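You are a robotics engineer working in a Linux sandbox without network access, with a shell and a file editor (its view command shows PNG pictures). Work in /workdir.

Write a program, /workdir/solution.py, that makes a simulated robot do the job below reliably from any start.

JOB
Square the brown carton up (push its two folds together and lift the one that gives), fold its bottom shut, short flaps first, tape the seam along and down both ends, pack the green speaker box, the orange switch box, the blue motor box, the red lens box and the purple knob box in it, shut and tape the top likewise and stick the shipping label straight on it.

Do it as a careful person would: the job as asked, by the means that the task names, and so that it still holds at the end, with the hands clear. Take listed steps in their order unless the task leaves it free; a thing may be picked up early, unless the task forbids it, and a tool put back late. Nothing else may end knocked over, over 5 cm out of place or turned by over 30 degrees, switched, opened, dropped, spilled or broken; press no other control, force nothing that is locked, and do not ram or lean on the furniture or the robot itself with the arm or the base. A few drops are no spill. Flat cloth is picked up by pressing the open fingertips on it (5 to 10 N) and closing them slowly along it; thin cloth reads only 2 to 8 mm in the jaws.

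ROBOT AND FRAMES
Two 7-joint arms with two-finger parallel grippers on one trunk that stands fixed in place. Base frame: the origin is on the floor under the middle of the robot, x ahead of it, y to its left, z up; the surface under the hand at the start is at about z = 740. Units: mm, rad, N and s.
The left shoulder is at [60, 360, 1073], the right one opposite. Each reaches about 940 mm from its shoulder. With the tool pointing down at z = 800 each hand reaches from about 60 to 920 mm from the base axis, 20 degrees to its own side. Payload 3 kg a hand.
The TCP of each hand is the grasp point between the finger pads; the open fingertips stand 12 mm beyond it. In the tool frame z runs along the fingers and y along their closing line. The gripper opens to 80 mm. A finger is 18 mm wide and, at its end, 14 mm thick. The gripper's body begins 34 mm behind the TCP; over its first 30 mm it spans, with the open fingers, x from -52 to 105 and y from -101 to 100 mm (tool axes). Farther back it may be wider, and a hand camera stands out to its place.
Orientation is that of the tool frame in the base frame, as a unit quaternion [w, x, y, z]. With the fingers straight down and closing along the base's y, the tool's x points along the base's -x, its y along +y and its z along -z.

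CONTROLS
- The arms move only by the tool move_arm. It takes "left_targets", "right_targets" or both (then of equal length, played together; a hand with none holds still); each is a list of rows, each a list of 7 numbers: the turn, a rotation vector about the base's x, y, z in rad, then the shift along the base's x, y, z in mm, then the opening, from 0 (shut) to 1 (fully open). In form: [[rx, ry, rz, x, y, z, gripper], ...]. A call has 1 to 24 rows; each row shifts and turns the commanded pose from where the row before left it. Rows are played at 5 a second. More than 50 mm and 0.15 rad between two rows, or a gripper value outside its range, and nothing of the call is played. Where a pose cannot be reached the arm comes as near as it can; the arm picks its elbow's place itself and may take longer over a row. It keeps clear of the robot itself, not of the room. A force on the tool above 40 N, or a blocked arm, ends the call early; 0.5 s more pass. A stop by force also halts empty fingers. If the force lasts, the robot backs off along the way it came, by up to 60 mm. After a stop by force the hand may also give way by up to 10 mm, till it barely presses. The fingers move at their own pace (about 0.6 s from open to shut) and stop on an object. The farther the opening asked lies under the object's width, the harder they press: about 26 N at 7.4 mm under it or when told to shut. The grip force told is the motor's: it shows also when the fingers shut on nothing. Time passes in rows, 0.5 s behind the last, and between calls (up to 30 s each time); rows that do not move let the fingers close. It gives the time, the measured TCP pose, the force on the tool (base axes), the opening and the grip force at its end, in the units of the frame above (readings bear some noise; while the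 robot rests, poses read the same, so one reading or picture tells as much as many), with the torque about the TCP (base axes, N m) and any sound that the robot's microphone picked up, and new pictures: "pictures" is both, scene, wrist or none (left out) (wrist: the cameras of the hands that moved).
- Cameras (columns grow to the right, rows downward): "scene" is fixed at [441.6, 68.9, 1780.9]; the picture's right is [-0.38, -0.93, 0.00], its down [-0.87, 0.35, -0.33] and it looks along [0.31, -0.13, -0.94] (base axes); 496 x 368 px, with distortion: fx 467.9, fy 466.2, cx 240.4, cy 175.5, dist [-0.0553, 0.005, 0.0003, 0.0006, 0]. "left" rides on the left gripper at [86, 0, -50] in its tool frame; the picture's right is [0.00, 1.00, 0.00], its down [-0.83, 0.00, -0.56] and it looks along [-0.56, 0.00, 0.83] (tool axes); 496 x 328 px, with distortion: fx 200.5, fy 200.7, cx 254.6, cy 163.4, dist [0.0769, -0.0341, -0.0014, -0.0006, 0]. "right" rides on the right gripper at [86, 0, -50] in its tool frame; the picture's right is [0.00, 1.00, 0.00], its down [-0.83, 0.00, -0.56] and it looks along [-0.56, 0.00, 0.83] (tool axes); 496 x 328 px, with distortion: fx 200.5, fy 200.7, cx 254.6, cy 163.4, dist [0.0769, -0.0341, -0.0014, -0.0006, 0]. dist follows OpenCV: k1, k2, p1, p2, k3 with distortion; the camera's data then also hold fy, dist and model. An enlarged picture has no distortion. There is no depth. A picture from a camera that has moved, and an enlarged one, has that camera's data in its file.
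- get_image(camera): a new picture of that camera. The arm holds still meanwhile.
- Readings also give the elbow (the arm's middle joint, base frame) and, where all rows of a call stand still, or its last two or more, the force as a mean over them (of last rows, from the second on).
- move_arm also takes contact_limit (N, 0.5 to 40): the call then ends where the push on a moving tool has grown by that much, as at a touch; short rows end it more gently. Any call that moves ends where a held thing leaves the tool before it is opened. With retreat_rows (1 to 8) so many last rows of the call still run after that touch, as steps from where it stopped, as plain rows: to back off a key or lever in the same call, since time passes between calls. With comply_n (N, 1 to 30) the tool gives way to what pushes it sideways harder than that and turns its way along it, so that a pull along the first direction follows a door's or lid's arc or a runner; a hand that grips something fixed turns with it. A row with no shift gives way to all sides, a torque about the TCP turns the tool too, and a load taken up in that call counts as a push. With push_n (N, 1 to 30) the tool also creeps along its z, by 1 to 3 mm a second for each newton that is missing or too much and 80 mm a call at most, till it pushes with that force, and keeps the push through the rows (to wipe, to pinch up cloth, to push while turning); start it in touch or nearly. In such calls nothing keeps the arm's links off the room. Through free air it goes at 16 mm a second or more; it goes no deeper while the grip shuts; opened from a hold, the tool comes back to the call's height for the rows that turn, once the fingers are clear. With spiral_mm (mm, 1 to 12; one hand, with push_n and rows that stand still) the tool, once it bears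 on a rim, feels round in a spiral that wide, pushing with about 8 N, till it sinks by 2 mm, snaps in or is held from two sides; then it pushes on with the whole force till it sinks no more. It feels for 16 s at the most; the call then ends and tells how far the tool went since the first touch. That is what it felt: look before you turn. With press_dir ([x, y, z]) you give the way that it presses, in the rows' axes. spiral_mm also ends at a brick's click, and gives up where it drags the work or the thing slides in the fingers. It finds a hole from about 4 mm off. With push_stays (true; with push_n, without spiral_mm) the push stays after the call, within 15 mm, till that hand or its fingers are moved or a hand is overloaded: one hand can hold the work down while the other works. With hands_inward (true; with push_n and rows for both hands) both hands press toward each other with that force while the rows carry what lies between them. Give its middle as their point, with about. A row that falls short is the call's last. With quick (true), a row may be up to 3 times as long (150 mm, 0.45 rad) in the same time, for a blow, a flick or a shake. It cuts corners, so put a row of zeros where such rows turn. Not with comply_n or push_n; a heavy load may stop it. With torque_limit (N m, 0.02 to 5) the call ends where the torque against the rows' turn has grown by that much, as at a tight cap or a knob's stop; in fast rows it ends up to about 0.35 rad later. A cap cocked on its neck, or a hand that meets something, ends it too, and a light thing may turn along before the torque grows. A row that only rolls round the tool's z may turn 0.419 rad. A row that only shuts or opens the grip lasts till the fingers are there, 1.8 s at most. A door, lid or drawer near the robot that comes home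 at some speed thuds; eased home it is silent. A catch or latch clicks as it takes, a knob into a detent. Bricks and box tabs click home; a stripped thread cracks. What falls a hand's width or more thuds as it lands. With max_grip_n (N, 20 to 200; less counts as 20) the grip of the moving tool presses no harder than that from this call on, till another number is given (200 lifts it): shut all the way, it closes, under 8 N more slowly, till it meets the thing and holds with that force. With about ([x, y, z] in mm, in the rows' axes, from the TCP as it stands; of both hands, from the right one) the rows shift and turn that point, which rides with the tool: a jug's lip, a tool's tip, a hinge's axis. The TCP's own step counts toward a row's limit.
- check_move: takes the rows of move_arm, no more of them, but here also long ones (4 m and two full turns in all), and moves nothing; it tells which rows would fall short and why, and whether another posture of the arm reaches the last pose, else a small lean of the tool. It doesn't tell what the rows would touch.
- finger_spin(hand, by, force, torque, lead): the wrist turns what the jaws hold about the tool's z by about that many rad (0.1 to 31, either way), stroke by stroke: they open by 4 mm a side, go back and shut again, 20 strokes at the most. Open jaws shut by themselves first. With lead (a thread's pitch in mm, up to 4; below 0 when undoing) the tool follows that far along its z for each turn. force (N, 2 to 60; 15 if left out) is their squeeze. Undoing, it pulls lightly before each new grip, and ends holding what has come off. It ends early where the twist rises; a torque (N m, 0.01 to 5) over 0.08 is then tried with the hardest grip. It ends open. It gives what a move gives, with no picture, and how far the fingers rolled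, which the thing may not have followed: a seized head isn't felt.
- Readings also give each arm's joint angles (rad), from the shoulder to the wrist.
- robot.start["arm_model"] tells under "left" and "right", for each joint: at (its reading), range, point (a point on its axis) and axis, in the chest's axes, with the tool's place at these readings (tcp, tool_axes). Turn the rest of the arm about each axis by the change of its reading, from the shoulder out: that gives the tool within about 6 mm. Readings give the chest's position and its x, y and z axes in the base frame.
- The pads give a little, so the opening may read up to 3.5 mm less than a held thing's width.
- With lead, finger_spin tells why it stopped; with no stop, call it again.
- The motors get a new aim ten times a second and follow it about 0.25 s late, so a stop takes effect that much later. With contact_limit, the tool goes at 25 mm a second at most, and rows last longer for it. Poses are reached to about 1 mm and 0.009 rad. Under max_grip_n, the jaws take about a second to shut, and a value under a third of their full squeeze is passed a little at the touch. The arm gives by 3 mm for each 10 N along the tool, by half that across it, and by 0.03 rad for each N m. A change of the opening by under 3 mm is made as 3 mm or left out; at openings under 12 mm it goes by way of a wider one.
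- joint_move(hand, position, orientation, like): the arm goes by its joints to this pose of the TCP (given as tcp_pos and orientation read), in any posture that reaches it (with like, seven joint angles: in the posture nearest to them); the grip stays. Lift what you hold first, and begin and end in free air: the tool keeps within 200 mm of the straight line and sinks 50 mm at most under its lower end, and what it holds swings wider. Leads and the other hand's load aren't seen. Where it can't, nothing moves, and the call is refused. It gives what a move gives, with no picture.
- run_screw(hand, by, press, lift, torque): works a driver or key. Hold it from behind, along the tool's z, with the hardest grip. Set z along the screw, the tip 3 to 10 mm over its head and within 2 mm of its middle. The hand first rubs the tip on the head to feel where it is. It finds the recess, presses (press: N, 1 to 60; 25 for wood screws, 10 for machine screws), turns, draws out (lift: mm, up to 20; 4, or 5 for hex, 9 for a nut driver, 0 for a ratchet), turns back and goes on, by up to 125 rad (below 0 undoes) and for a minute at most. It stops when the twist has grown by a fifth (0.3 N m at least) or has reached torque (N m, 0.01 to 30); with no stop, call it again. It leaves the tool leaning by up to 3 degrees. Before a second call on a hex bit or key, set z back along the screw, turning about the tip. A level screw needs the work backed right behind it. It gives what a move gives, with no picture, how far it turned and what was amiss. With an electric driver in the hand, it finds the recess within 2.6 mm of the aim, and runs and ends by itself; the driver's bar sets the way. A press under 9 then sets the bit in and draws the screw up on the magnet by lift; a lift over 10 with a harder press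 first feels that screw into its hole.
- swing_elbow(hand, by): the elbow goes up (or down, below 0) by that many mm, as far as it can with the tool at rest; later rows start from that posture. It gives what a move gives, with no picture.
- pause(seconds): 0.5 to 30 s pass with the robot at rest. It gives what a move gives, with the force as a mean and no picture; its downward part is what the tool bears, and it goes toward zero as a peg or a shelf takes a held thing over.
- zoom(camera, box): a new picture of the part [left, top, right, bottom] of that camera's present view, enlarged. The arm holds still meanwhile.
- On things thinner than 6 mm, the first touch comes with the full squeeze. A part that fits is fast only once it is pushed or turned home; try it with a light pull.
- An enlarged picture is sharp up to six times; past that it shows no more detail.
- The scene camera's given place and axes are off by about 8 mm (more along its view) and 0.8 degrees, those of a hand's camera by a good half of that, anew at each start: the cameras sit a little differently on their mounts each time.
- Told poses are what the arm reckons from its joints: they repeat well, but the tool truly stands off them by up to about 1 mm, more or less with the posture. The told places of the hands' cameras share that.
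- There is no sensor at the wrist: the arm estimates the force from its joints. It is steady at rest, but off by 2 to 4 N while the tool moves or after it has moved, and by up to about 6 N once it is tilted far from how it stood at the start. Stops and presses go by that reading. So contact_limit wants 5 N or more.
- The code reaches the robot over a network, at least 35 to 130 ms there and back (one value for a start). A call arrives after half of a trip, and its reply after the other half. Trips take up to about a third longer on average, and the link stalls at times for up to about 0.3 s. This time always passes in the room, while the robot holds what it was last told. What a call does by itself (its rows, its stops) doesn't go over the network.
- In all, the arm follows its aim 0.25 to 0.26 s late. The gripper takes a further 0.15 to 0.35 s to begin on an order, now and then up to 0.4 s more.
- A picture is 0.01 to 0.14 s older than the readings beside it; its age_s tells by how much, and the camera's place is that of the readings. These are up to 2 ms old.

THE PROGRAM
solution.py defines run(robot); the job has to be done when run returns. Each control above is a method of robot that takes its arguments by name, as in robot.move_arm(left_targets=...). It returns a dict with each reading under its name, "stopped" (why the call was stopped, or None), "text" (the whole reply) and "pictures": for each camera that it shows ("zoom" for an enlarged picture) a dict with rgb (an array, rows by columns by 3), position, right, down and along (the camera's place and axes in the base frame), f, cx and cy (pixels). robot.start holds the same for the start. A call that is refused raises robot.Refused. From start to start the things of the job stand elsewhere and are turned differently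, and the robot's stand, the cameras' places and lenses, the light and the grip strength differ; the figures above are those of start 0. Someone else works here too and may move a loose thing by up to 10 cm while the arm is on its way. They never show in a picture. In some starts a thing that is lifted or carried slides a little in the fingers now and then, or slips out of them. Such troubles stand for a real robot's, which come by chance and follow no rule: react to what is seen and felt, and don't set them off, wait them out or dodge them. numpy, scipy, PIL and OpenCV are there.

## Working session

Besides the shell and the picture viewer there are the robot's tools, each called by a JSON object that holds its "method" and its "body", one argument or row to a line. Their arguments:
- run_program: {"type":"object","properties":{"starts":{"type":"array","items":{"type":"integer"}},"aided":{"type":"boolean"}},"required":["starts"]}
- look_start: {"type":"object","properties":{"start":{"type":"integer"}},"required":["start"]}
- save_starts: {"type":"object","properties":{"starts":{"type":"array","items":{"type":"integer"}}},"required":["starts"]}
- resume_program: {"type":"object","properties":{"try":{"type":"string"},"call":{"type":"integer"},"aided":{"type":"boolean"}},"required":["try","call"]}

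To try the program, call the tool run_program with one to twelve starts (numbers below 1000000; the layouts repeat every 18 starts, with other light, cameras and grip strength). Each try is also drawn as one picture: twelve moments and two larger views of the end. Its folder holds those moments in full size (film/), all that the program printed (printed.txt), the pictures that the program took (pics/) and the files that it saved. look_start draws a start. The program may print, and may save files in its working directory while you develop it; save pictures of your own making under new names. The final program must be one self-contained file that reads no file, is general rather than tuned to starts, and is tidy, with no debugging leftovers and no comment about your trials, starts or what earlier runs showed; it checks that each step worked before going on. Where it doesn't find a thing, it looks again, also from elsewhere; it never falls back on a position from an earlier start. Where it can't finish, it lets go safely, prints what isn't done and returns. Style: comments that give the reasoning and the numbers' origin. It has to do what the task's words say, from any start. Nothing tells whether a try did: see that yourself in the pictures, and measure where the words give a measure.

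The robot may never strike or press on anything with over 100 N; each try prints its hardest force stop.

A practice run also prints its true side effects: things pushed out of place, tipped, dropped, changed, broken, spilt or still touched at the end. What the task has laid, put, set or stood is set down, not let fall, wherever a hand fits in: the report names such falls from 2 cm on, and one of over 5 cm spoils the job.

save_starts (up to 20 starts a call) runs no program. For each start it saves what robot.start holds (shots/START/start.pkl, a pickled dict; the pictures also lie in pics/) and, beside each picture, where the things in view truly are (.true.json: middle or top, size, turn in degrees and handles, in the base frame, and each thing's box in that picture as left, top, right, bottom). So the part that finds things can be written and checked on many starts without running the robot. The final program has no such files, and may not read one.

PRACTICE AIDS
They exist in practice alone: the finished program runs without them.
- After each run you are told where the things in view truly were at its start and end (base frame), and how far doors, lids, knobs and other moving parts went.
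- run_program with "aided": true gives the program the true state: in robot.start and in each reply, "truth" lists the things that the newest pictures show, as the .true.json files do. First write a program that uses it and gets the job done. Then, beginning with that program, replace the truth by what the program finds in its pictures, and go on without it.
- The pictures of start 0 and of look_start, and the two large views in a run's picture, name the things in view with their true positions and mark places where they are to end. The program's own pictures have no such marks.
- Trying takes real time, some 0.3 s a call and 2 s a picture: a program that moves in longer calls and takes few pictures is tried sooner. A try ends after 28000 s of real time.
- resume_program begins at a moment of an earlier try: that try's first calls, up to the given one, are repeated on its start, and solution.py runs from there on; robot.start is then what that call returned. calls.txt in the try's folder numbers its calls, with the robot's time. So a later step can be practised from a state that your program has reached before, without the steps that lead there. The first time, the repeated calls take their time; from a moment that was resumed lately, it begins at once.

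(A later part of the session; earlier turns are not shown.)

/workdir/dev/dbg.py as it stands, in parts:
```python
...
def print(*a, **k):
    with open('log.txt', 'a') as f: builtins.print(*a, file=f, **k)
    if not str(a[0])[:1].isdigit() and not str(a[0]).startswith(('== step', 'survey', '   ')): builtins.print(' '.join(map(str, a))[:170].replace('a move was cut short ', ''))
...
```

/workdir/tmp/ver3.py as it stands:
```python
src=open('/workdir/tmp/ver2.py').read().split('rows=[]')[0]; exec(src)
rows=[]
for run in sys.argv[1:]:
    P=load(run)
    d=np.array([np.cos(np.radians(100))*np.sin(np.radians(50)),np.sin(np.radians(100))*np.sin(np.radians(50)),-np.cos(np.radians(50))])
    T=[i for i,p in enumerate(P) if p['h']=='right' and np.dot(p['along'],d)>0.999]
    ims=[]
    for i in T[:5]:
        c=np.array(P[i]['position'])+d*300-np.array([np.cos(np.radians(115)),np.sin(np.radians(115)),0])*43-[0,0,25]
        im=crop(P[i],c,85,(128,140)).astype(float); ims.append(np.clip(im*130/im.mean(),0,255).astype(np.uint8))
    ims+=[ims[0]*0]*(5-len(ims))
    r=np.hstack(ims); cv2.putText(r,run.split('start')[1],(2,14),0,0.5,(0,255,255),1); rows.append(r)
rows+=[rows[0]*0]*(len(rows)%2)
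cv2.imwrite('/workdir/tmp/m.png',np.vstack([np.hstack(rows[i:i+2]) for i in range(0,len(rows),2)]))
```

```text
truly, at the start (base frame, mm): brown carton middle [672.0, 37.0, 742.0], turned -91.0 degrees; green speaker box middle [613.0, 223.0, 757.0], turned -65.0 degrees; brown carton inside top [628.0, 37.0, 818.0], turned -91.0 degrees; orange switch box middle [602.0, 334.0, 757.0], turned -34.0 degrees; blue motor box middle [733.0, 201.0, 757.0], turned -168.0 degrees; red lens box middle [712.0, 387.0, 757.0], turned 113.0 degrees; purple knob box middle [868.0, 366.0, 757.0], turned 147.0 degrees; shipping label middle [894.0, -304.0, 815.0], turned -87.0 degrees; brown carton back bottom flap middle [582.0, -112.0, 751.0], turned to 0.0 degrees (shut 90.0, open 0.0); brown carton front bottom flap middle [583.0, 37.0, 742.0], turned to 0.0 degrees (shut 90.0, open 0.0); brown carton left bottom flap middle [588.0, 73.0, 748.0], turned to 0.0 degrees (shut 90.0, open 0.0); brown carton back wall middle [671.0, -113.0, 751.0], turned to 178.0 degrees (shut 90.0, open 0.0); brown carton left wall middle [673.0, 72.0, 748.0], turned to 2.0 degrees (shut 90.0, open 0.0); brown carton back top flap middle [760.0, -114.0, 751.0], turned to 0.0 degrees (shut 90.0, open 0.0); brown carton front top flap middle [761.0, 36.0, 742.0], turned to 0.0 degrees (shut 90.0, open 0.0); brown carton left top flap middle [758.0, 71.0, 748.0], turned to 0.0 degrees (shut 90.0, open 0.0)
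truly, at the end (base frame, mm): brown carton middle [728.0, 29.0, 792.0], turned -66.0 degrees; shipping label middle [626.0, -23.0, 845.0], turned 24.0 degrees; brown carton right top flap middle [688.0, -73.0, 839.0], turned to 89.8 degrees (shut 90.0, open 0.0); brown carton left top flap middle [630.0, 62.0, 839.0], turned to 89.8 degrees (shut 90.0, open 0.0); brown carton right wall middle [705.0, -107.0, 792.0], turned to 88.1 degrees (shut 90.0, open 0.0); brown carton left wall middle [613.0, 97.0, 792.0], turned to 88.1 degrees (shut 90.0, open 0.0); brown carton back top flap middle [625.0, -23.0, 843.0], turned to 90.1 degrees (shut 90.0, open 0.0); red tape gun middle [778.0, -468.0, 769.0], turned 5.0 degrees; brown carton front top flap middle [693.0, 13.0, 843.0], turned to 90.1 degrees (shut 90.0, open 0.0); label feeder middle [920.0, -303.0, 777.0], turned -87.0 degrees; brown carton back wall middle [590.0, -39.0, 792.0], turned to 91.9 degrees (shut 90.0, open 0.0)
truly, parts that move: brown carton back bottom flap turns from 90 (shut) to 0 (open) degrees: 0 at the start, -2.3 to 90.4 on the way, 90 at the end; brown carton front bottom flap turns from 90 (shut) to 0 (open) degrees: 0 at the start, 0 to 90.4 on the way, 90 at the end; brown carton left bottom flap turns from 90 (shut) to 0 (open) degrees: 0 at the start, 0 to 149.9 on the way, 89.7 at the end; brown carton back wall turns from 90 (shut) to 0 (open) degrees: 178 at the start, 45 to 178 on the way, 91.9 at the end; brown carton left wall turns from 90 (shut) to 0 (open) degrees: 2 at the start, 2 to 135 on the way, 88.1 at the end; brown carton back top flap turns from 90 (shut) to 0 (open) degrees: 0 at the start, -92.6 to 90.3 on the way, 90.1 at the end; brown carton front top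 flap turns from 90 (shut) to 0 (open) degrees: 0 at the start, -91.2 to 90.3 on the way, 90.1 at the end; brown carton left top flap turns from 90 (shut) to 0 (open) degrees: 0 at the start, -108.7 to 105.4 on the way, 89.8 at the end

start 11009: the program ran to its end; ended at 1608 s after 864 calls; force stops 0; side effects: none; picture: runs/095_start11009/film.png
truly, at the start (base frame, mm): brown carton middle [671.0, -11.0, 742.0], turned -84.0 degrees; green speaker box middle [598.0, 265.0, 757.0], turned 11.0 degrees; brown carton inside top [627.0, -16.0, 818.0], turned -84.0 degrees; orange switch box middle [605.0, 402.0, 757.0], turned -121.0 degrees; blue motor box middle [729.0, 189.0, 757.0], turned 13.0 degrees; red lens box middle [740.0, 351.0, 757.0], turned 83.0 degrees; purple knob box middle [822.0, 241.0, 757.0], turned -89.0 degrees; shipping label middle [904.0, -318.0, 815.0], turned -104.0 degrees; brown carton back bottom flap middle [598.0, -170.0, 751.0], turned to 0.0 degrees (shut 90.0, open 0.0); brown carton back wall middle [687.0, -160.0, 751.0], turned to 178.0 degrees (shut 90.0, open 0.0); brown carton front bottom flap middle [583.0, -20.0, 742.0], turned to 0.0 degrees (shut 90.0, open 0.0); brown carton left bottom flap middle [583.0, 15.0, 748.0], turned to 0.0 degrees (shut 90.0, open 0.0); brown carton left wall middle [668.0, 24.0, 748.0], turned to 2.0 degrees (shut 90.0, open 0.0); brown carton back top flap middle [775.0, -151.0, 751.0], turned to 0.0 degrees (shut 90.0, open 0.0); brown carton front top flap middle [760.0, -2.0, 742.0], turned to 0.0 degrees (shut 90.0, open 0.0); brown carton left top flap middle [752.0, 32.0, 748.0], turned to 0.0 degrees (shut 90.0, open 0.0)
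truly, at the end (base frame, mm): brown carton middle [731.0, 29.0, 792.0], turned -66.0 degrees; shipping label middle [624.0, -22.0, 845.0], turned 24.0 degrees; brown carton right top flap middle [690.0, -72.0, 839.0], turned to 89.7 degrees (shut 90.0, open 0.0); brown carton left top flap middle [633.0, 63.0, 839.0], turned to 89.7 degrees (shut 90.0, open 0.0); brown carton right wall middle [707.0, -107.0, 792.0], turned to 88.0 degrees (shut 90.0, open 0.0); brown carton left wall middle [616.0, 98.0, 792.0], turned to 88.0 degrees (shut 90.0, open 0.0); red tape gun middle [679.0, -481.0, 769.0], turned 11.0 degrees; brown carton back top flap middle [627.0, -22.0, 843.0], turned to 90.0 degrees (shut 90.0, open 0.0); brown carton front top flap middle [696.0, 13.0, 843.0], turned to 90.0 degrees (shut 90.0, open 0.0); brown carton back wall middle [592.0, -38.0, 792.0], turned to 92.0 degrees (shut 90.0, open 0.0); label feeder middle [929.0, -324.0, 777.0], turned -104.0 degrees
truly, parts that move: brown carton back bottom flap turns from 90 (shut) to 0 (open) degrees: 0 at the start, -2.3 to 90.3 on the way, 90 at the end; brown carton back wall turns from 90 (shut) to 0 (open) degrees: 178 at the start, 45 to 178 on the way, 92 at the end; brown carton front bottom flap turns from 90 (shut) to 0 (open) degrees: 0 at the start, 0 to 90.3 on the way, 90 at the end; brown carton left bottom flap turns from 90 (shut) to 0 (open) degrees: 0 at the start, 0 to 147.9 on the way, 89.7 at the end; brown carton left wall turns from 90 (shut) to 0 (open) degrees: 2 at the start, 2 to 135 on the way, 88 at the end; brown carton back top flap turns from 90 (shut) to 0 (open) degrees: 0 at the start, -90.2 to 90.3 on the way, 90 at the end; brown carton front top flap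 turns from 90 (shut) to 0 (open) degrees: 0 at the start, -90.7 to 90.3 on the way, 90 at the end; brown carton left top flap turns from 90 (shut) to 0 (open) degrees: 0 at the start, -106.8 to 107.3 on the way, 89.7 at the end
Drawing back: the fingers missed the red box

start 11012: the program ran to its end; ended at 1603 s after 881 calls; force stops 0; side effects: none; picture: runs/095_start11012/film.png
truly, at the start (base frame, mm): green speaker box middle [806.0, 150.0, 757.0], turned -12.0 degrees; brown carton inside top [658.0, -8.0, 818.0], turned -104.0 degrees; orange switch box middle [634.0, 316.0, 757.0], turned -6.0 degrees; blue motor box middle [706.0, 162.0, 757.0], turned 3.0 degrees; red lens box middle [720.0, 312.0, 757.0], turned -85.0 degrees; purple knob box middle [809.0, 262.0, 757.0], turned 82.0 degrees; shipping label middle [870.0, -295.0, 815.0], turned -90.0 degrees; brown carton back bottom flap middle [578.0, -142.0, 751.0], turned to 0.0 degrees (shut 90.0, open 0.0); brown carton right bottom flap middle [573.0, -177.0, 744.0], turned to -0.0 degrees (shut 90.0, open 0.0); brown carton back wall middle [664.0, -164.0, 751.0], turned to 178.0 degrees (shut 90.0, open 0.0); brown carton front bottom flap middle [615.0, 3.0, 742.0], turned to 0.0 degrees (shut 90.0, open 0.0); brown carton left bottom flap middle [628.0, 36.0, 748.0], turned to 0.0 degrees (shut 90.0, open 0.0); brown carton back top flap middle [750.0, -186.0, 751.0], turned to 0.0 degrees (shut 90.0, open 0.0); brown carton left wall middle [710.0, 15.0, 748.0], turned to 2.0 degrees (shut 90.0, open 0.0); brown carton front top flap middle [788.0, -41.0, 742.0], turned to 0.0 degrees (shut 90.0, open 0.0); brown carton left top flap middle [792.0,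 -6.0, 748.0], turned to 0.0 degrees (shut 90.0, open 0.0)
truly, at the end (base frame, mm): brown carton middle [705.0, 29.0, 792.0], turned -66.0 degrees; shipping label middle [602.0, -22.0, 845.0], turned 24.0 degrees; brown carton right top flap middle [664.0, -73.0, 839.0], turned to 89.7 degrees (shut 90.0, open 0.0); red tape gun middle [674.0, -455.0, 769.0], turned 11.0 degrees; brown carton right wall middle [681.0, -107.0, 792.0], turned to 88.0 degrees (shut 90.0, open 0.0); brown carton left top flap middle [607.0, 63.0, 839.0], turned to 89.7 degrees (shut 90.0, open 0.0); brown carton left wall middle [590.0, 97.0, 792.0], turned to 88.0 degrees (shut 90.0, open 0.0); brown carton back top flap middle [601.0, -23.0, 843.0], turned to 90.0 degrees (shut 90.0, open 0.0); brown carton front top flap middle [670.0, 13.0, 843.0], turned to 89.9 degrees (shut 90.0, open 0.0); label feeder middle [896.0, -295.0, 777.0], turned -90.0 degrees; brown carton back wall middle [566.0, -39.0, 792.0], turned to 92.0 degrees (shut 90.0, open 0.0)
truly, parts that move: brown carton back bottom flap turns from 90 (shut) to 0 (open) degrees: 0 at the start, -2.2 to 90.3 on the way, 90 at the end; brown carton right bottom flap turns from 90 (shut) to 0 (open) degrees: -0 at the start, -0 to 155.6 on the way, 89.7 at the end; brown carton back wall turns from 90 (shut) to 0 (open) degrees: 178 at the start, 45 to 178 on the way, 92 at the end; brown carton front bottom flap turns from 90 (shut) to 0 (open) degrees: 0 at the start, 0 to 90.3 on the way, 90 at the end; brown carton left bottom flap turns from 90 (shut) to 0 (open) degrees: 0 at the start, 0 to 147.1 on the way, 89.7 at the end; brown carton back top flap turns from 90 (shut) to 0 (open) degrees: 0 at the start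, -91.8 to 90.1 on the way, 90 at the end; brown carton left wall turns from 90 (shut) to 0 (open) degrees: 2 at the start, 2 to 135 on the way, 88 at the end; brown carton front top flap turns from 90 (shut) to 0 (open) degrees: 0 at the start, -91.1 to 90 on the way, 89.9 at the end
Drawing back: a move was cut short (stopped (right hand): the arm was blocked (hand on something outside); the commanded pose is now the measured one)

start 11013: the program ran to its end; ended at 1506 s after 815 calls; force stops 0; side effects: none; picture: runs/095_start11013/film.png
truly, at the start (base frame, mm): brown carton middle [707.0, -33.0, 742.0], turned -87.0 degrees; green speaker box middle [571.0, 127.0, 757.0], turned -59.0 degrees; brown carton inside top [663.0, -35.0, 818.0], turned -87.0 degrees; orange switch box middle [598.0, 234.0, 757.0], turned 136.0 degrees; blue motor box middle [774.0, 277.0, 757.0], turned 24.0 degrees; red lens box middle [708.0, 387.0, 757.0], turned -73.0 degrees; purple knob box middle [766.0, 157.0, 757.0], turned 139.0 degrees; shipping label middle [915.0, -356.0, 815.0], turned -108.0 degrees; brown carton back bottom flap middle [626.0, -187.0, 751.0], turned to 0.0 degrees (shut 90.0, open 0.0); brown carton back wall middle [715.0, -183.0, 751.0], turned to 178.0 degrees (shut 90.0, open 0.0); brown carton front bottom flap middle [619.0, -37.0, 742.0], turned to 0.0 degrees (shut 90.0, open 0.0); brown carton left bottom flap middle [621.0, -2.0, 748.0], turned to 0.0 degrees (shut 90.0, open 0.0); brown carton back top flap middle [804.0, -178.0, 751.0], turned to 0.0 degrees (shut 90.0, open 0.0); brown carton left wall middle [706.0, 2.0, 748.0], turned to 2.0 degrees (shut 90.0, open 0.0); brown carton front top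 flap middle [796.0, -28.0, 742.0], turned to 0.0 degrees (shut 90.0, open 0.0); brown carton left top flap middle [790.0, 6.0, 748.0], turned to 0.0 degrees (shut 90.0, open 0.0)
truly, at the end (base frame, mm): brown carton middle [729.0, 28.0, 792.0], turned -66.0 degrees; shipping label middle [626.0, -20.0, 846.0], turned 24.0 degrees; brown carton right top flap middle [689.0, -73.0, 839.0], turned to 89.7 degrees (shut 90.0, open 0.0); brown carton left top flap middle [631.0, 62.0, 839.0], turned to 89.7 degrees (shut 90.0, open 0.0); brown carton right wall middle [706.0, -108.0, 792.0], turned to 87.9 degrees (shut 90.0, open 0.0); brown carton left wall middle [615.0, 96.0, 792.0], turned to 87.9 degrees (shut 90.0, open 0.0); brown carton back top flap middle [626.0, -24.0, 843.0], turned to 89.4 degrees (shut 90.0, open 0.0); brown carton front top flap middle [695.0, 13.0, 844.0], turned to 89.3 degrees (shut 90.0, open 0.0); brown carton back wall middle [591.0, -39.0, 792.0], turned to 92.1 degrees (shut 90.0, open 0.0); red tape gun middle [715.0, -547.0, 769.0], turned 1.0 degrees; label feeder middle [940.0, -365.0, 777.0], turned -108.0 degrees
truly, parts that move: brown carton back bottom flap turns from 90 (shut) to 0 (open) degrees: 0 at the start, -2.3 to 90.3 on the way, 90 at the end; brown carton back wall turns from 90 (shut) to 0 (open) degrees: 178 at the start, 45 to 178 on the way, 92.1 at the end; brown carton front bottom flap turns from 90 (shut) to 0 (open) degrees: 0 at the start, -1.1 to 90.3 on the way, 90 at the end; brown carton left bottom flap turns from 90 (shut) to 0 (open) degrees: 0 at the start, 0 to 147.5 on the way, 89.7 at the end; brown carton back top flap turns from 90 (shut) to 0 (open) degrees: 0 at the start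, -90.9 to 89.4 on the way, 89.4 at the end; brown carton left wall turns from 90 (shut) to 0 (open) degrees: 2 at the start, 2 to 135 on the way, 87.9 at the end; brown carton front top flap turns from 90 (shut) to 0 (open) degrees: 0 at the start, -91.5 to 89.5 on the way, 89.3 at the end; brown carton left top flap turns from 90 (shut) to 0 (open) degrees: 0 at the start, -108.2 to 107.3 on the way, 89.7 at the end

start 11015: the program ran to its end; ended at 1560 s after 834 calls; force stops 0; side effects: none; picture: runs/095_start11015/film.png
truly, at the start (base frame, mm): brown carton middle [693.0, -176.0, 742.0], turned -98.0 degrees; green speaker box middle [555.0, 66.0, 757.0], turned 34.0 degrees; brown carton inside top [649.0, -170.0, 818.0], turned -98.0 degrees; orange switch box middle [586.0, 236.0, 757.0], turned 157.0 degrees; blue motor box middle [646.0, 73.0, 757.0], turned -95.0 degrees; red lens box middle [684.0, 242.0, 757.0], turned 67.0 degrees; purple knob box middle [809.0, 165.0, 757.0], turned -140.0 degrees; shipping label middle [930.0, -463.0, 815.0], turned -115.0 degrees; brown carton back bottom flap middle [585.0, -312.0, 751.0], turned to 0.0 degrees (shut 90.0, open 0.0); brown carton back wall middle [673.0, -324.0, 751.0], turned to 178.0 degrees (shut 90.0, open 0.0); brown carton front bottom flap middle [605.0, -164.0, 742.0], turned to 0.0 degrees (shut 90.0, open 0.0); brown carton left bottom flap middle [614.0, -130.0, 748.0], turned to 0.0 degrees (shut 90.0, open 0.0); brown carton left wall middle [698.0, -141.0, 748.0], turned to 2.0 degrees (shut 90.0, open 0.0); brown carton back top flap middle [761.0, -336.0, 751.0], turned to 0.0 degrees (shut 90.0, open 0.0); brown carton front top flap middle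 [781.0, -188.0, 742.0], turned to 0.0 degrees (shut 90.0, open 0.0); brown carton left top flap middle [782.0, -153.0, 748.0], turned to 0.0 degrees (shut 90.0, open 0.0)
truly, at the end (base frame, mm): brown carton middle [731.0, 28.0, 792.0], turned -66.0 degrees; shipping label middle [627.0, -20.0, 846.0], turned 24.0 degrees; brown carton right top flap middle [690.0, -73.0, 839.0], turned to 89.7 degrees (shut 90.0, open 0.0); brown carton left top flap middle [633.0, 62.0, 839.0], turned to 89.6 degrees (shut 90.0, open 0.0); brown carton right wall middle [706.0, -108.0, 792.0], turned to 88.0 degrees (shut 90.0, open 0.0); brown carton left wall middle [616.0, 97.0, 792.0], turned to 88.0 degrees (shut 90.0, open 0.0); brown carton back top flap middle [627.0, -23.0, 844.0], turned to 89.1 degrees (shut 90.0, open 0.0); brown carton front top flap middle [696.0, 12.0, 844.0], turned to 88.9 degrees (shut 90.0, open 0.0); brown carton back wall middle [592.0, -39.0, 792.0], turned to 92.0 degrees (shut 90.0, open 0.0); leaflet middle [965.0, -155.0, 873.0], turned -91.0 degrees; label feeder middle [954.0, -474.0, 777.0], turned -115.0 degrees; red tape gun middle [691.0, -649.0, 769.0], turned 18.0 degrees
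truly, parts that move: brown carton back bottom flap turns from 90 (shut) to 0 (open) degrees: 0 at the start, -2.2 to 90.3 on the way, 90 at the end; brown carton back wall turns from 90 (shut) to 0 (open) degrees: 178 at the start, 45 to 178 on the way, 92 at the end; brown carton front bottom flap turns from 90 (shut) to 0 (open) degrees: 0 at the start, -0.9 to 90.3 on the way, 90 at the end; brown carton left bottom flap turns from 90 (shut) to 0 (open) degrees: 0 at the start, 0 to 147.2 on the way, 89.7 at the end; brown carton left wall turns from 90 (shut) to 0 (open) degrees: 2 at the start, 2 to 135 on the way, 88 at the end; brown carton back top flap turns from 90 (shut) to 0 (open) degrees: 0 at the start, -89.2 to 89.1 on the way, 89.1 at the end; brown carton front top flap turns from 90 (shut) to 0 (open) degrees: 0 at the start, -91.1 to 88.9 on the way, 88.9 at the end; brown carton left top flap turns from 90 (shut) to 0 (open) degrees: 0 at the start, -107.7 to 107.3 on the way, 89.6 at the end

start 11016: the program ran to its end; ended at 1717 s after 933 calls; force stops 0; side effects: none; picture: runs/095_start11016/film.png
truly, at the start (base frame, mm): green speaker box middle [774.0, 307.0, 757.0], turned 7.0 degrees; brown carton inside top [621.0, -174.0, 818.0], turned -75.0 degrees; orange switch box middle [644.0, 31.0, 757.0], turned 52.0 degrees; blue motor box middle [907.0, 166.0, 757.0], turned -106.0 degrees; red lens box middle [731.0, 175.0, 757.0], turned 62.0 degrees; purple knob box middle [832.0, 66.0, 757.0], turned 175.0 degrees; shipping label middle [943.0, -450.0, 815.0], turned -88.0 degrees; brown carton back bottom flap middle [617.0, -330.0, 751.0], turned to 0.0 degrees (shut 90.0, open 0.0); brown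 carton front bottom flap middle [578.0, -185.0, 742.0], turned to 0.0 degrees (shut 90.0, open 0.0); brown carton left bottom flap middle [573.0, -150.0, 748.0], turned to 0.0 degrees (shut 90.0, open 0.0); brown carton back wall middle [702.0, -307.0, 751.0], turned to 178.0 degrees (shut 90.0, open 0.0); brown carton left wall middle [655.0, -129.0, 748.0], turned to 2.0 degrees (shut 90.0, open 0.0); brown carton back top flap middle [788.0, -285.0, 751.0], turned to 0.0 degrees (shut 90.0, open 0.0); brown carton front top flap middle [750.0, -140.0, 742.0], turned to 0.0 degrees (shut 90.0, open 0.0); brown carton left top flap middle [737.0, -107.0, 748.0], turned to 0.0 degrees (shut 90.0, open 0.0)
truly, at the end (base frame, mm): brown carton middle [731.0, 29.0, 792.0], turned -66.0 degrees; shipping label middle [626.0, -25.0, 846.0], turned 24.0 degrees; brown carton right top flap middle [690.0, -73.0, 839.0], turned to 89.7 degrees (shut 90.0, open 0.0); brown carton left top flap middle [633.0, 63.0, 839.0], turned to 89.6 degrees (shut 90.0, open 0.0); brown carton right wall middle [706.0, -107.0, 792.0], turned to 88.0 degrees (shut 90.0, open 0.0); brown carton left wall middle [616.0, 98.0, 792.0], turned to 88.0 degrees (shut 90.0, open 0.0); brown carton back top flap middle [627.0, -22.0, 844.0], turned to 88.9 degrees (shut 90.0, open 0.0); brown carton front top flap middle [696.0, 13.0, 844.0], turned to 88.4 degrees (shut 90.0, open 0.0); brown carton back wall middle [592.0, -38.0, 792.0], turned to 92.0 degrees (shut 90.0, open 0.0); leaflet middle [1006.0, -157.0, 873.0], turned -87.0 degrees; label feeder middle [970.0, -450.0, 777.0], turned -88.0 degrees; red tape gun middle [741.0, -635.0, 769.0], turned 12.0 degrees
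truly, parts that move: brown carton back bottom flap turns from 90 (shut) to 0 (open) degrees: 0 at the start, -2.2 to 90.3 on the way, 90 at the end; brown carton front bottom flap turns from 90 (shut) to 0 (open) degrees: 0 at the start, 0 to 90.3 on the way, 90 at the end; brown carton left bottom flap turns from 90 (shut) to 0 (open) degrees: 0 at the start, 0 to 147.3 on the way, 89.7 at the end; brown carton back wall turns from 90 (shut) to 0 (open) degrees: 178 at the start, 45 to 178 on the way, 92 at the end; brown carton left wall turns from 90 (shut) to 0 (open) degrees: 2 at the start, 2 to 135 on the way, 88 at the end; brown carton back top flap turns from 90 (shut) to 0 (open) degrees: 0 at the start, -90.3 to 89 on the way, 88.9 at the end; brown carton front top flap turns from 90 (shut) to 0 (open) degrees: 0 at the start, -91.2 to 88.5 on the way, 88.4 at the end; brown carton left top flap turns from 90 (shut) to 0 (open) degrees: 0 at the start, -108.6 to 107.3 on the way, 89.6 at the end
Drawing back: a move was cut short (stopped in row 9 (right hand): the held thing left the tool; the commanded pose is now the measured one)

start 11017: the program ran to its end; ended at 1594 s after 839 calls; force stops 0; side effects: none; picture: runs/095_start11017/film.png
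truly, at the start (base frame, mm): brown carton middle [700.0, 15.0, 742.0], turned -90.0 degrees; green speaker box middle [620.0, 202.0, 757.0], turned -87.0 degrees; brown carton inside top [655.0, 15.0, 818.0], turned -90.0 degrees; orange switch box middle [566.0, 315.0, 757.0], turned -7.0 degrees; blue motor box middle [828.0, 326.0, 757.0], turned 119.0 degrees; red lens box middle [712.0, 330.0, 757.0], turned -42.0 degrees; purple knob box middle [797.0, 166.0, 757.0], turned -8.0 degrees; shipping label middle [870.0, -295.0, 815.0], turned -90.0 degrees; brown carton back bottom flap middle [611.0, -135.0, 751.0], turned to 0.0 degrees (shut 90.0, open 0.0); brown carton back wall middle [700.0, -135.0, 751.0], turned to 178.0 degrees (shut 90.0, open 0.0); brown carton front bottom flap middle [611.0, 15.0, 742.0], turned to 0.0 degrees (shut 90.0, open 0.0); brown carton back top flap middle [789.0, -135.0, 751.0], turned to 0.0 degrees (shut 90.0, open 0.0); brown carton left bottom flap middle [615.0, 50.0, 748.0], turned to 0.0 degrees (shut 90.0, open 0.0); red tape gun middle [674.0, -456.0, 769.0], turned 10.0 degrees; brown carton left wall middle [700.0, 50.0, 748.0], turned to 2.0 degrees (shut 90.0, open 0.0); brown carton front top flap middle [789.0, 15.0, 742.0], turned to 0.0 degrees (shut 90.0, open 0.0)
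truly, at the end (base frame, mm): brown carton middle [705.0, 28.0, 792.0], turned -66.0 degrees; shipping label middle [604.0, -20.0, 845.0], turned 23.0 degrees; brown carton right top flap middle [665.0, -73.0, 839.0], turned to 89.7 degrees (shut 90.0, open 0.0); red tape gun middle [674.0, -456.0, 769.0], turned 11.0 degrees; brown carton right wall middle [682.0, -108.0, 792.0], turned to 88.1 degrees (shut 90.0, open 0.0); brown carton left top flap middle [607.0, 62.0, 839.0], turned to 89.7 degrees (shut 90.0, open 0.0); brown carton left wall middle [590.0, 97.0, 792.0], turned to 88.1 degrees (shut 90.0, open 0.0); brown carton back top flap middle [602.0, -23.0, 843.0], turned to 90.0 degrees (shut 90.0, open 0.0); brown carton front top flap middle [670.0, 13.0, 843.0], turned to 89.9 degrees (shut 90.0, open 0.0); label feeder middle [896.0, -295.0, 777.0], turned -90.0 degrees; brown carton back wall middle [567.0, -39.0, 792.0], turned to 91.9 degrees (shut 90.0, open 0.0)
truly, parts that move: brown carton back bottom flap turns from 90 (shut) to 0 (open) degrees: 0 at the start, -2.2 to 90.4 on the way, 90 at the end; brown carton back wall turns from 90 (shut) to 0 (open) degrees: 178 at the start, 45 to 178 on the way, 91.9 at the end; brown carton front bottom flap turns from 90 (shut) to 0 (open) degrees: 0 at the start, 0 to 90.3 on the way, 90 at the end; brown carton back top flap turns from 90 (shut) to 0 (open) degrees: 0 at the start, -91.8 to 90.1 on the way, 90 at the end; brown carton left bottom flap turns from 90 (shut) to 0 (open) degrees: 0 at the start, 0 to 146.2 on the way, 89.7 at the end; brown carton left wall turns from 90 (shut) to 0 (open) degrees: 2 at the start, 2 to 135 on the way, 88.1 at the end; brown carton front top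 flap turns from 90 (shut) to 0 (open) degrees: 0 at the start, -91.9 to 90 on the way, 89.9 at the end; brown carton left top flap turns from 90 (shut) to 0 (open) degrees: 0 at the start, -108.6 to 107.3 on the way, 89.7 at the end

start 11018: the program ran to its end; ended at 1557 s after 838 calls; force stops 0; side effects: none; picture: runs/095_start11018/film.png
truly, at the start (base frame, mm): brown carton middle [737.0, -64.0, 742.0], turned -94.0 degrees; green speaker box middle [706.0, 217.0, 757.0], turned -163.0 degrees; brown carton inside top [692.0, -61.0, 818.0], turned -94.0 degrees; orange switch box middle [719.0, 319.0, 757.0], turned 108.0 degrees; blue motor box middle [561.0, 273.0, 757.0], turned 92.0 degrees; red lens box middle [591.0, 173.0, 757.0], turned 9.0 degrees; purple knob box middle [834.0, 213.0, 757.0], turned -97.0 degrees; shipping label middle [908.0, -352.0, 815.0], turned -80.0 degrees; brown carton back bottom flap middle [639.0, -208.0, 751.0], turned to 0.0 degrees (shut 90.0, open 0.0); brown carton back wall middle [727.0, -214.0, 751.0], turned to 178.0 degrees (shut 90.0, open 0.0); brown carton front bottom flap middle [648.0, -58.0, 742.0], turned to 0.0 degrees (shut 90.0, open 0.0); brown carton back top flap middle [816.0, -219.0, 751.0], turned to 0.0 degrees (shut 90.0, open 0.0); brown carton left bottom flap middle [654.0, -23.0, 748.0], turned to 0.0 degrees (shut 90.0, open 0.0); brown carton left wall middle [739.0, -29.0, 748.0], turned to 2.0 degrees (shut 90.0, open 0.0); brown carton front top flap middle [826.0, -70.0, 742.0], turned to 0.0 degrees (shut 90.0, open 0.0); brown carton left top flap middle [824.0, -35.0, 748.0], turned to 0.0 degrees (shut 90.0, open 0.0)
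truly, at the end (base frame, mm): brown carton middle [731.0, 29.0, 792.0], turned -66.0 degrees; shipping label middle [629.0, -20.0, 846.0], turned 25.0 degrees; brown carton right top flap middle [691.0, -72.0, 839.0], turned to 89.6 degrees (shut 90.0, open 0.0); brown carton left top flap middle [632.0, 63.0, 839.0], turned to 89.6 degrees (shut 90.0, open 0.0); brown carton right wall middle [708.0, -106.0, 792.0], turned to 88.9 degrees (shut 90.0, open 0.0); brown carton left wall middle [615.0, 98.0, 792.0], turned to 88.9 degrees (shut 90.0, open 0.0); brown carton back top flap middle [627.0, -21.0, 844.0], turned to 89.1 degrees (shut 90.0, open 0.0); brown carton front top flap middle [696.0, 13.0, 844.0], turned to 89.0 degrees (shut 90.0, open 0.0); red tape gun middle [684.0, -542.0, 769.0], turned 17.0 degrees; brown carton back wall middle [592.0, -37.0, 792.0], turned to 91.1 degrees (shut 90.0, open 0.0); label feeder middle [933.0, -347.0, 777.0], turned -80.0 degrees
truly, parts that move: brown carton back bottom flap turns from 90 (shut) to 0 (open) degrees: 0 at the start, -2.2 to 90.3 on the way, 90 at the end; brown carton back wall turns from 90 (shut) to 0 (open) degrees: 178 at the start, 45 to 178 on the way, 91.1 at the end; brown carton front bottom flap turns from 90 (shut) to 0 (open) degrees: 0 at the start, 0 to 90.3 on the way, 90 at the end; brown carton back top flap turns from 90 (shut) to 0 (open) degrees: 0 at the start, -90.3 to 89.2 on the way, 89.1 at the end; brown carton left bottom flap turns from 90 (shut) to 0 (open) degrees: 0 at the start, 0 to 148.1 on the way, 89.7 at the end; brown carton left wall turns from 90 (shut) to 0 (open) degrees: 2 at the start, 2 to 135 on the way, 88.9 at the end; brown carton front top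 flap turns from 90 (shut) to 0 (open) degrees: 0 at the start, -90.9 to 89.1 on the way, 89 at the end; brown carton left top flap turns from 90 (shut) to 0 (open) degrees: 0 at the start, -108.1 to 105.9 on the way, 89.6 at the end
Drawing back: a move was cut short (stopped in row 1 (left hand): the held thing left the tool; the commanded pose is now the measured one)

start 11021: the program ran to its end; ended at 1571 s after 830 calls; force stops 0; side effects: none; picture: runs/095_start11021/film.png
truly, at the start (base frame, mm): brown carton middle [694.0, -45.0, 742.0], turned -95.0 degrees; green speaker box middle [584.0, 207.0, 757.0], turned 38.0 degrees; brown carton inside top [649.0, -41.0, 818.0], turned -95.0 degrees; orange switch box middle [600.0, 322.0, 757.0], turned -83.0 degrees; blue motor box middle [692.0, 162.0, 757.0], turned 10.0 degrees; red lens box middle [702.0, 268.0, 757.0], turned -7.0 degrees; purple knob box middle [821.0, 277.0, 757.0], turned -45.0 degrees; shipping label middle [897.0, -354.0, 815.0], turned -86.0 degrees; brown carton back bottom flap middle [592.0, -187.0, 751.0], turned to 0.0 degrees (shut 90.0, open 0.0); brown carton back wall middle [681.0, -194.0, 751.0], turned to 178.0 degrees (shut 90.0, open 0.0); brown carton front bottom flap middle [605.0, -37.0, 742.0], turned to 0.0 degrees (shut 90.0, open 0.0); brown carton left bottom flap middle [612.0, -3.0, 748.0], turned to 0.0 degrees (shut 90.0, open 0.0); brown carton back top flap middle [769.0, -202.0, 751.0], turned to 0.0 degrees (shut 90.0, open 0.0); brown carton left wall middle [697.0, -10.0, 748.0], turned to 2.0 degrees (shut 90.0, open 0.0); brown carton front top flap middle [782.0, -52.0, 742.0], turned to 0.0 degrees (shut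 90.0, open 0.0); brown carton left top flap middle [781.0, -17.0, 748.0], turned to 0.0 degrees (shut 90.0, open 0.0)
truly, at the end (base frame, mm): brown carton middle [729.0, 27.0, 792.0], turned -66.0 degrees; shipping label middle [629.0, -21.0, 846.0], turned 23.0 degrees; brown carton right top flap middle [688.0, -74.0, 839.0], turned to 89.7 degrees (shut 90.0, open 0.0); brown carton left top flap middle [631.0, 62.0, 839.0], turned to 89.6 degrees (shut 90.0, open 0.0); brown carton right wall middle [704.0, -108.0, 792.0], turned to 88.1 degrees (shut 90.0, open 0.0); brown carton left wall middle [615.0, 97.0, 792.0], turned to 88.1 degrees (shut 90.0, open 0.0); brown carton back top flap middle [625.0, -23.0, 844.0], turned to 89.0 degrees (shut 90.0, open 0.0); brown carton front top flap middle [694.0, 12.0, 844.0], turned to 88.7 degrees (shut 90.0, open 0.0); brown carton back wall middle [590.0, -39.0, 792.0], turned to 91.9 degrees (shut 90.0, open 0.0); label feeder middle [923.0, -352.0, 777.0], turned -86.0 degrees; red tape gun middle [744.0, -542.0, 769.0], turned -1.0 degrees; leaflet middle [953.0, -36.0, 873.0], turned -85.0 degrees
truly, parts that move: brown carton back bottom flap turns from 90 (shut) to 0 (open) degrees: 0 at the start, -2.2 to 90.3 on the way, 90 at the end; brown carton back wall turns from 90 (shut) to 0 (open) degrees: 178 at the start, 45 to 178 on the way, 91.9 at the end; brown carton front bottom flap turns from 90 (shut) to 0 (open) degrees: 0 at the start, 0 to 90.3 on the way, 90 at the end; brown carton left bottom flap turns from 90 (shut) to 0 (open) degrees: 0 at the start, 0 to 147.3 on the way, 89.7 at the end; brown carton back top flap turns from 90 (shut) to 0 (open) degrees: 0 at the start, -90.6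 to 89.1 on the way, 89 at the end; brown carton left wall turns from 90 (shut) to 0 (open) degrees: 2 at the start, 2 to 135 on the way, 88.1 at the end; brown carton front top flap turns from 90 (shut) to 0 (open) degrees: 0 at the start, -91.6 to 89.2 on the way, 88.7 at the end; brown carton left top flap turns from 90 (shut) to 0 (open) degrees: 0 at the start, -108.9 to 107.2 on the way, 89.6 at the end
```

```bash
cd /workdir; R=($(ls runs | grep ^095_)); python3 tmp/ver2.py ${R[@]:0:6} && cp tmp/m.png tmp/ma.png; python3 tmp/ver2.py ${R[@]:6:6} && cp tmp/m.png tmp/mb.png; python3 tmp/ver3.py ${R[@]}; cp tmp/m.png tmp/mc.png; python3 - <<'E'
def seq(run):
    L=[l.split() for l in open('/workdir/runs/%s/calls.txt'%run)]
    return [(int(l[0]),l[3][0],float(l[1])-float(k[1])) for k,l in zip(L,L[1:])]
import numpy as np
def align(a,b):
    n,m=len(a),len(b); G=1.0
    D=np.zeros((n+1,m+1)); D[:,0]=np.arange(n+1)*G; D[0]=np.arange(m+1)*G
    for i in range(n):
        for j in range(m):
            c=3 if a[i][1]!=b[j][1] else min(abs(a[i][2]-b[j][2]),1.6)
            D[i+1,j+1]=min(D[i,j]+c,D[i,j+1]+G,D[i+1,j]+G)
    i,j=n,m; out=[]
    while i and j:
        c=3 if a[i-1][1]!=b[j-1][1] else min(abs(a[i-1][2]-b[j-1][2]),1.6)
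        if abs(D[i,j]-D[i-1,j-1]-c)<1e-9: out.append((a[i-1],b[j-1])); i-=1;j-=1
        elif abs(D[i,j]-D[i-1,j]-G)<1e-9: out.append((a[i-1],None)); i-=1
        else: out.append((None,b[j-1])); j-=1
    return out[::-1]
a=seq('095_start11012'); b=seq('093_start10022')
s=[]
for x,y in align(a,b):
    if x and y and abs(x[2]-y[2])>0.85: s.append('%d%s%.1f/%d:%.1f'%(x[0],x[1],x[2],y[0],y[2]))
    elif x and not y: s.append('+%d%s%.1f'%x)
print(' '.join(s))
E
grep -n "\.posture(" solution.py | cut -c1-160
```

```text
18m7.3/18:5.9 22j5.7/22:4.7 174m2.3/174:3.2 +197m1.0 +200m0.7 +210m0.7 +232m1.2 +334m1.1 +335m1.3 +344m0.8 404m5.7/397:6.8 436m3.7/429:5.7 539m2.4/532:1.5 +603m1.0 +610m0.7 +613m0.7 +628m0.8 +629m0.9 +630m0.8 +631m0.7 +632m0.8 +635m0.7 +639m0.7 +641m0.7 +647m1.1 +707m3.7 +708j0.9 +709m2.4 +710g0.0 +711g0.1 +713j0.8 +714m4.3 +715m2.2 +716m0.7 +717m0.8 +718g0.0 +719m3.3 +721m2.8 +722j2.1 +723m1.6 +724m1.1 +725m4.2 +726j2.1 +727m4.5 +728j0.8 +729m1.6 +730j0.7 +731m1.7 +732g0.1 +733m1.7 +734g0.1 +735m2.7 +736g0.1 +737m4.4 +738j0.8 +739m1.5 +740j0.7 +741m1.6 +742j0.7 +743m3.3 +744g0.1 +745m1.6 +746j0.7 +747m4.1 +748j0.8 +777m0.9 +779m0.7 +791m0.7 +799m0.7 +803m0.7
239:            self.posture(hand, place, upright(-EX), HOME_JOINTS, may_stop=True)
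493:            self.arms.posture(hand, *pose(hand, *stops[0])[:2], (0.15, 0.25, 0.05, 1.8, 0, 1.05, 0.8))
515:            self.arms.posture(hand, *looking(near, bearing, tilt, distance)[:2], HOME_JOINTS, may_stop=True)
946:    arms.posture("right", *carrying(vec(680, -400, 1050), 60), (1.3, 0.8, -1.45, 2.0, 1.1, 1.3, 0.95))
1398:    arms.posture("left", within_span("left", level(box, BOX_TOP + 180), axes), axes, (0.1, 0.4, 0.1, 1.6, -0.2, 1.4, -2.2))
1536:    arms.posture("right", *pose(0, 0.5, 70, 120)[:2], (-0.65, 1.05, 0.85, 1.6, -2.25, 0.55, 0.1))
1568:    arms.posture("right", *halfway, (-0.65, 0.4, 0.85, 1.95, -0.35, 0.75, -1.6))
```

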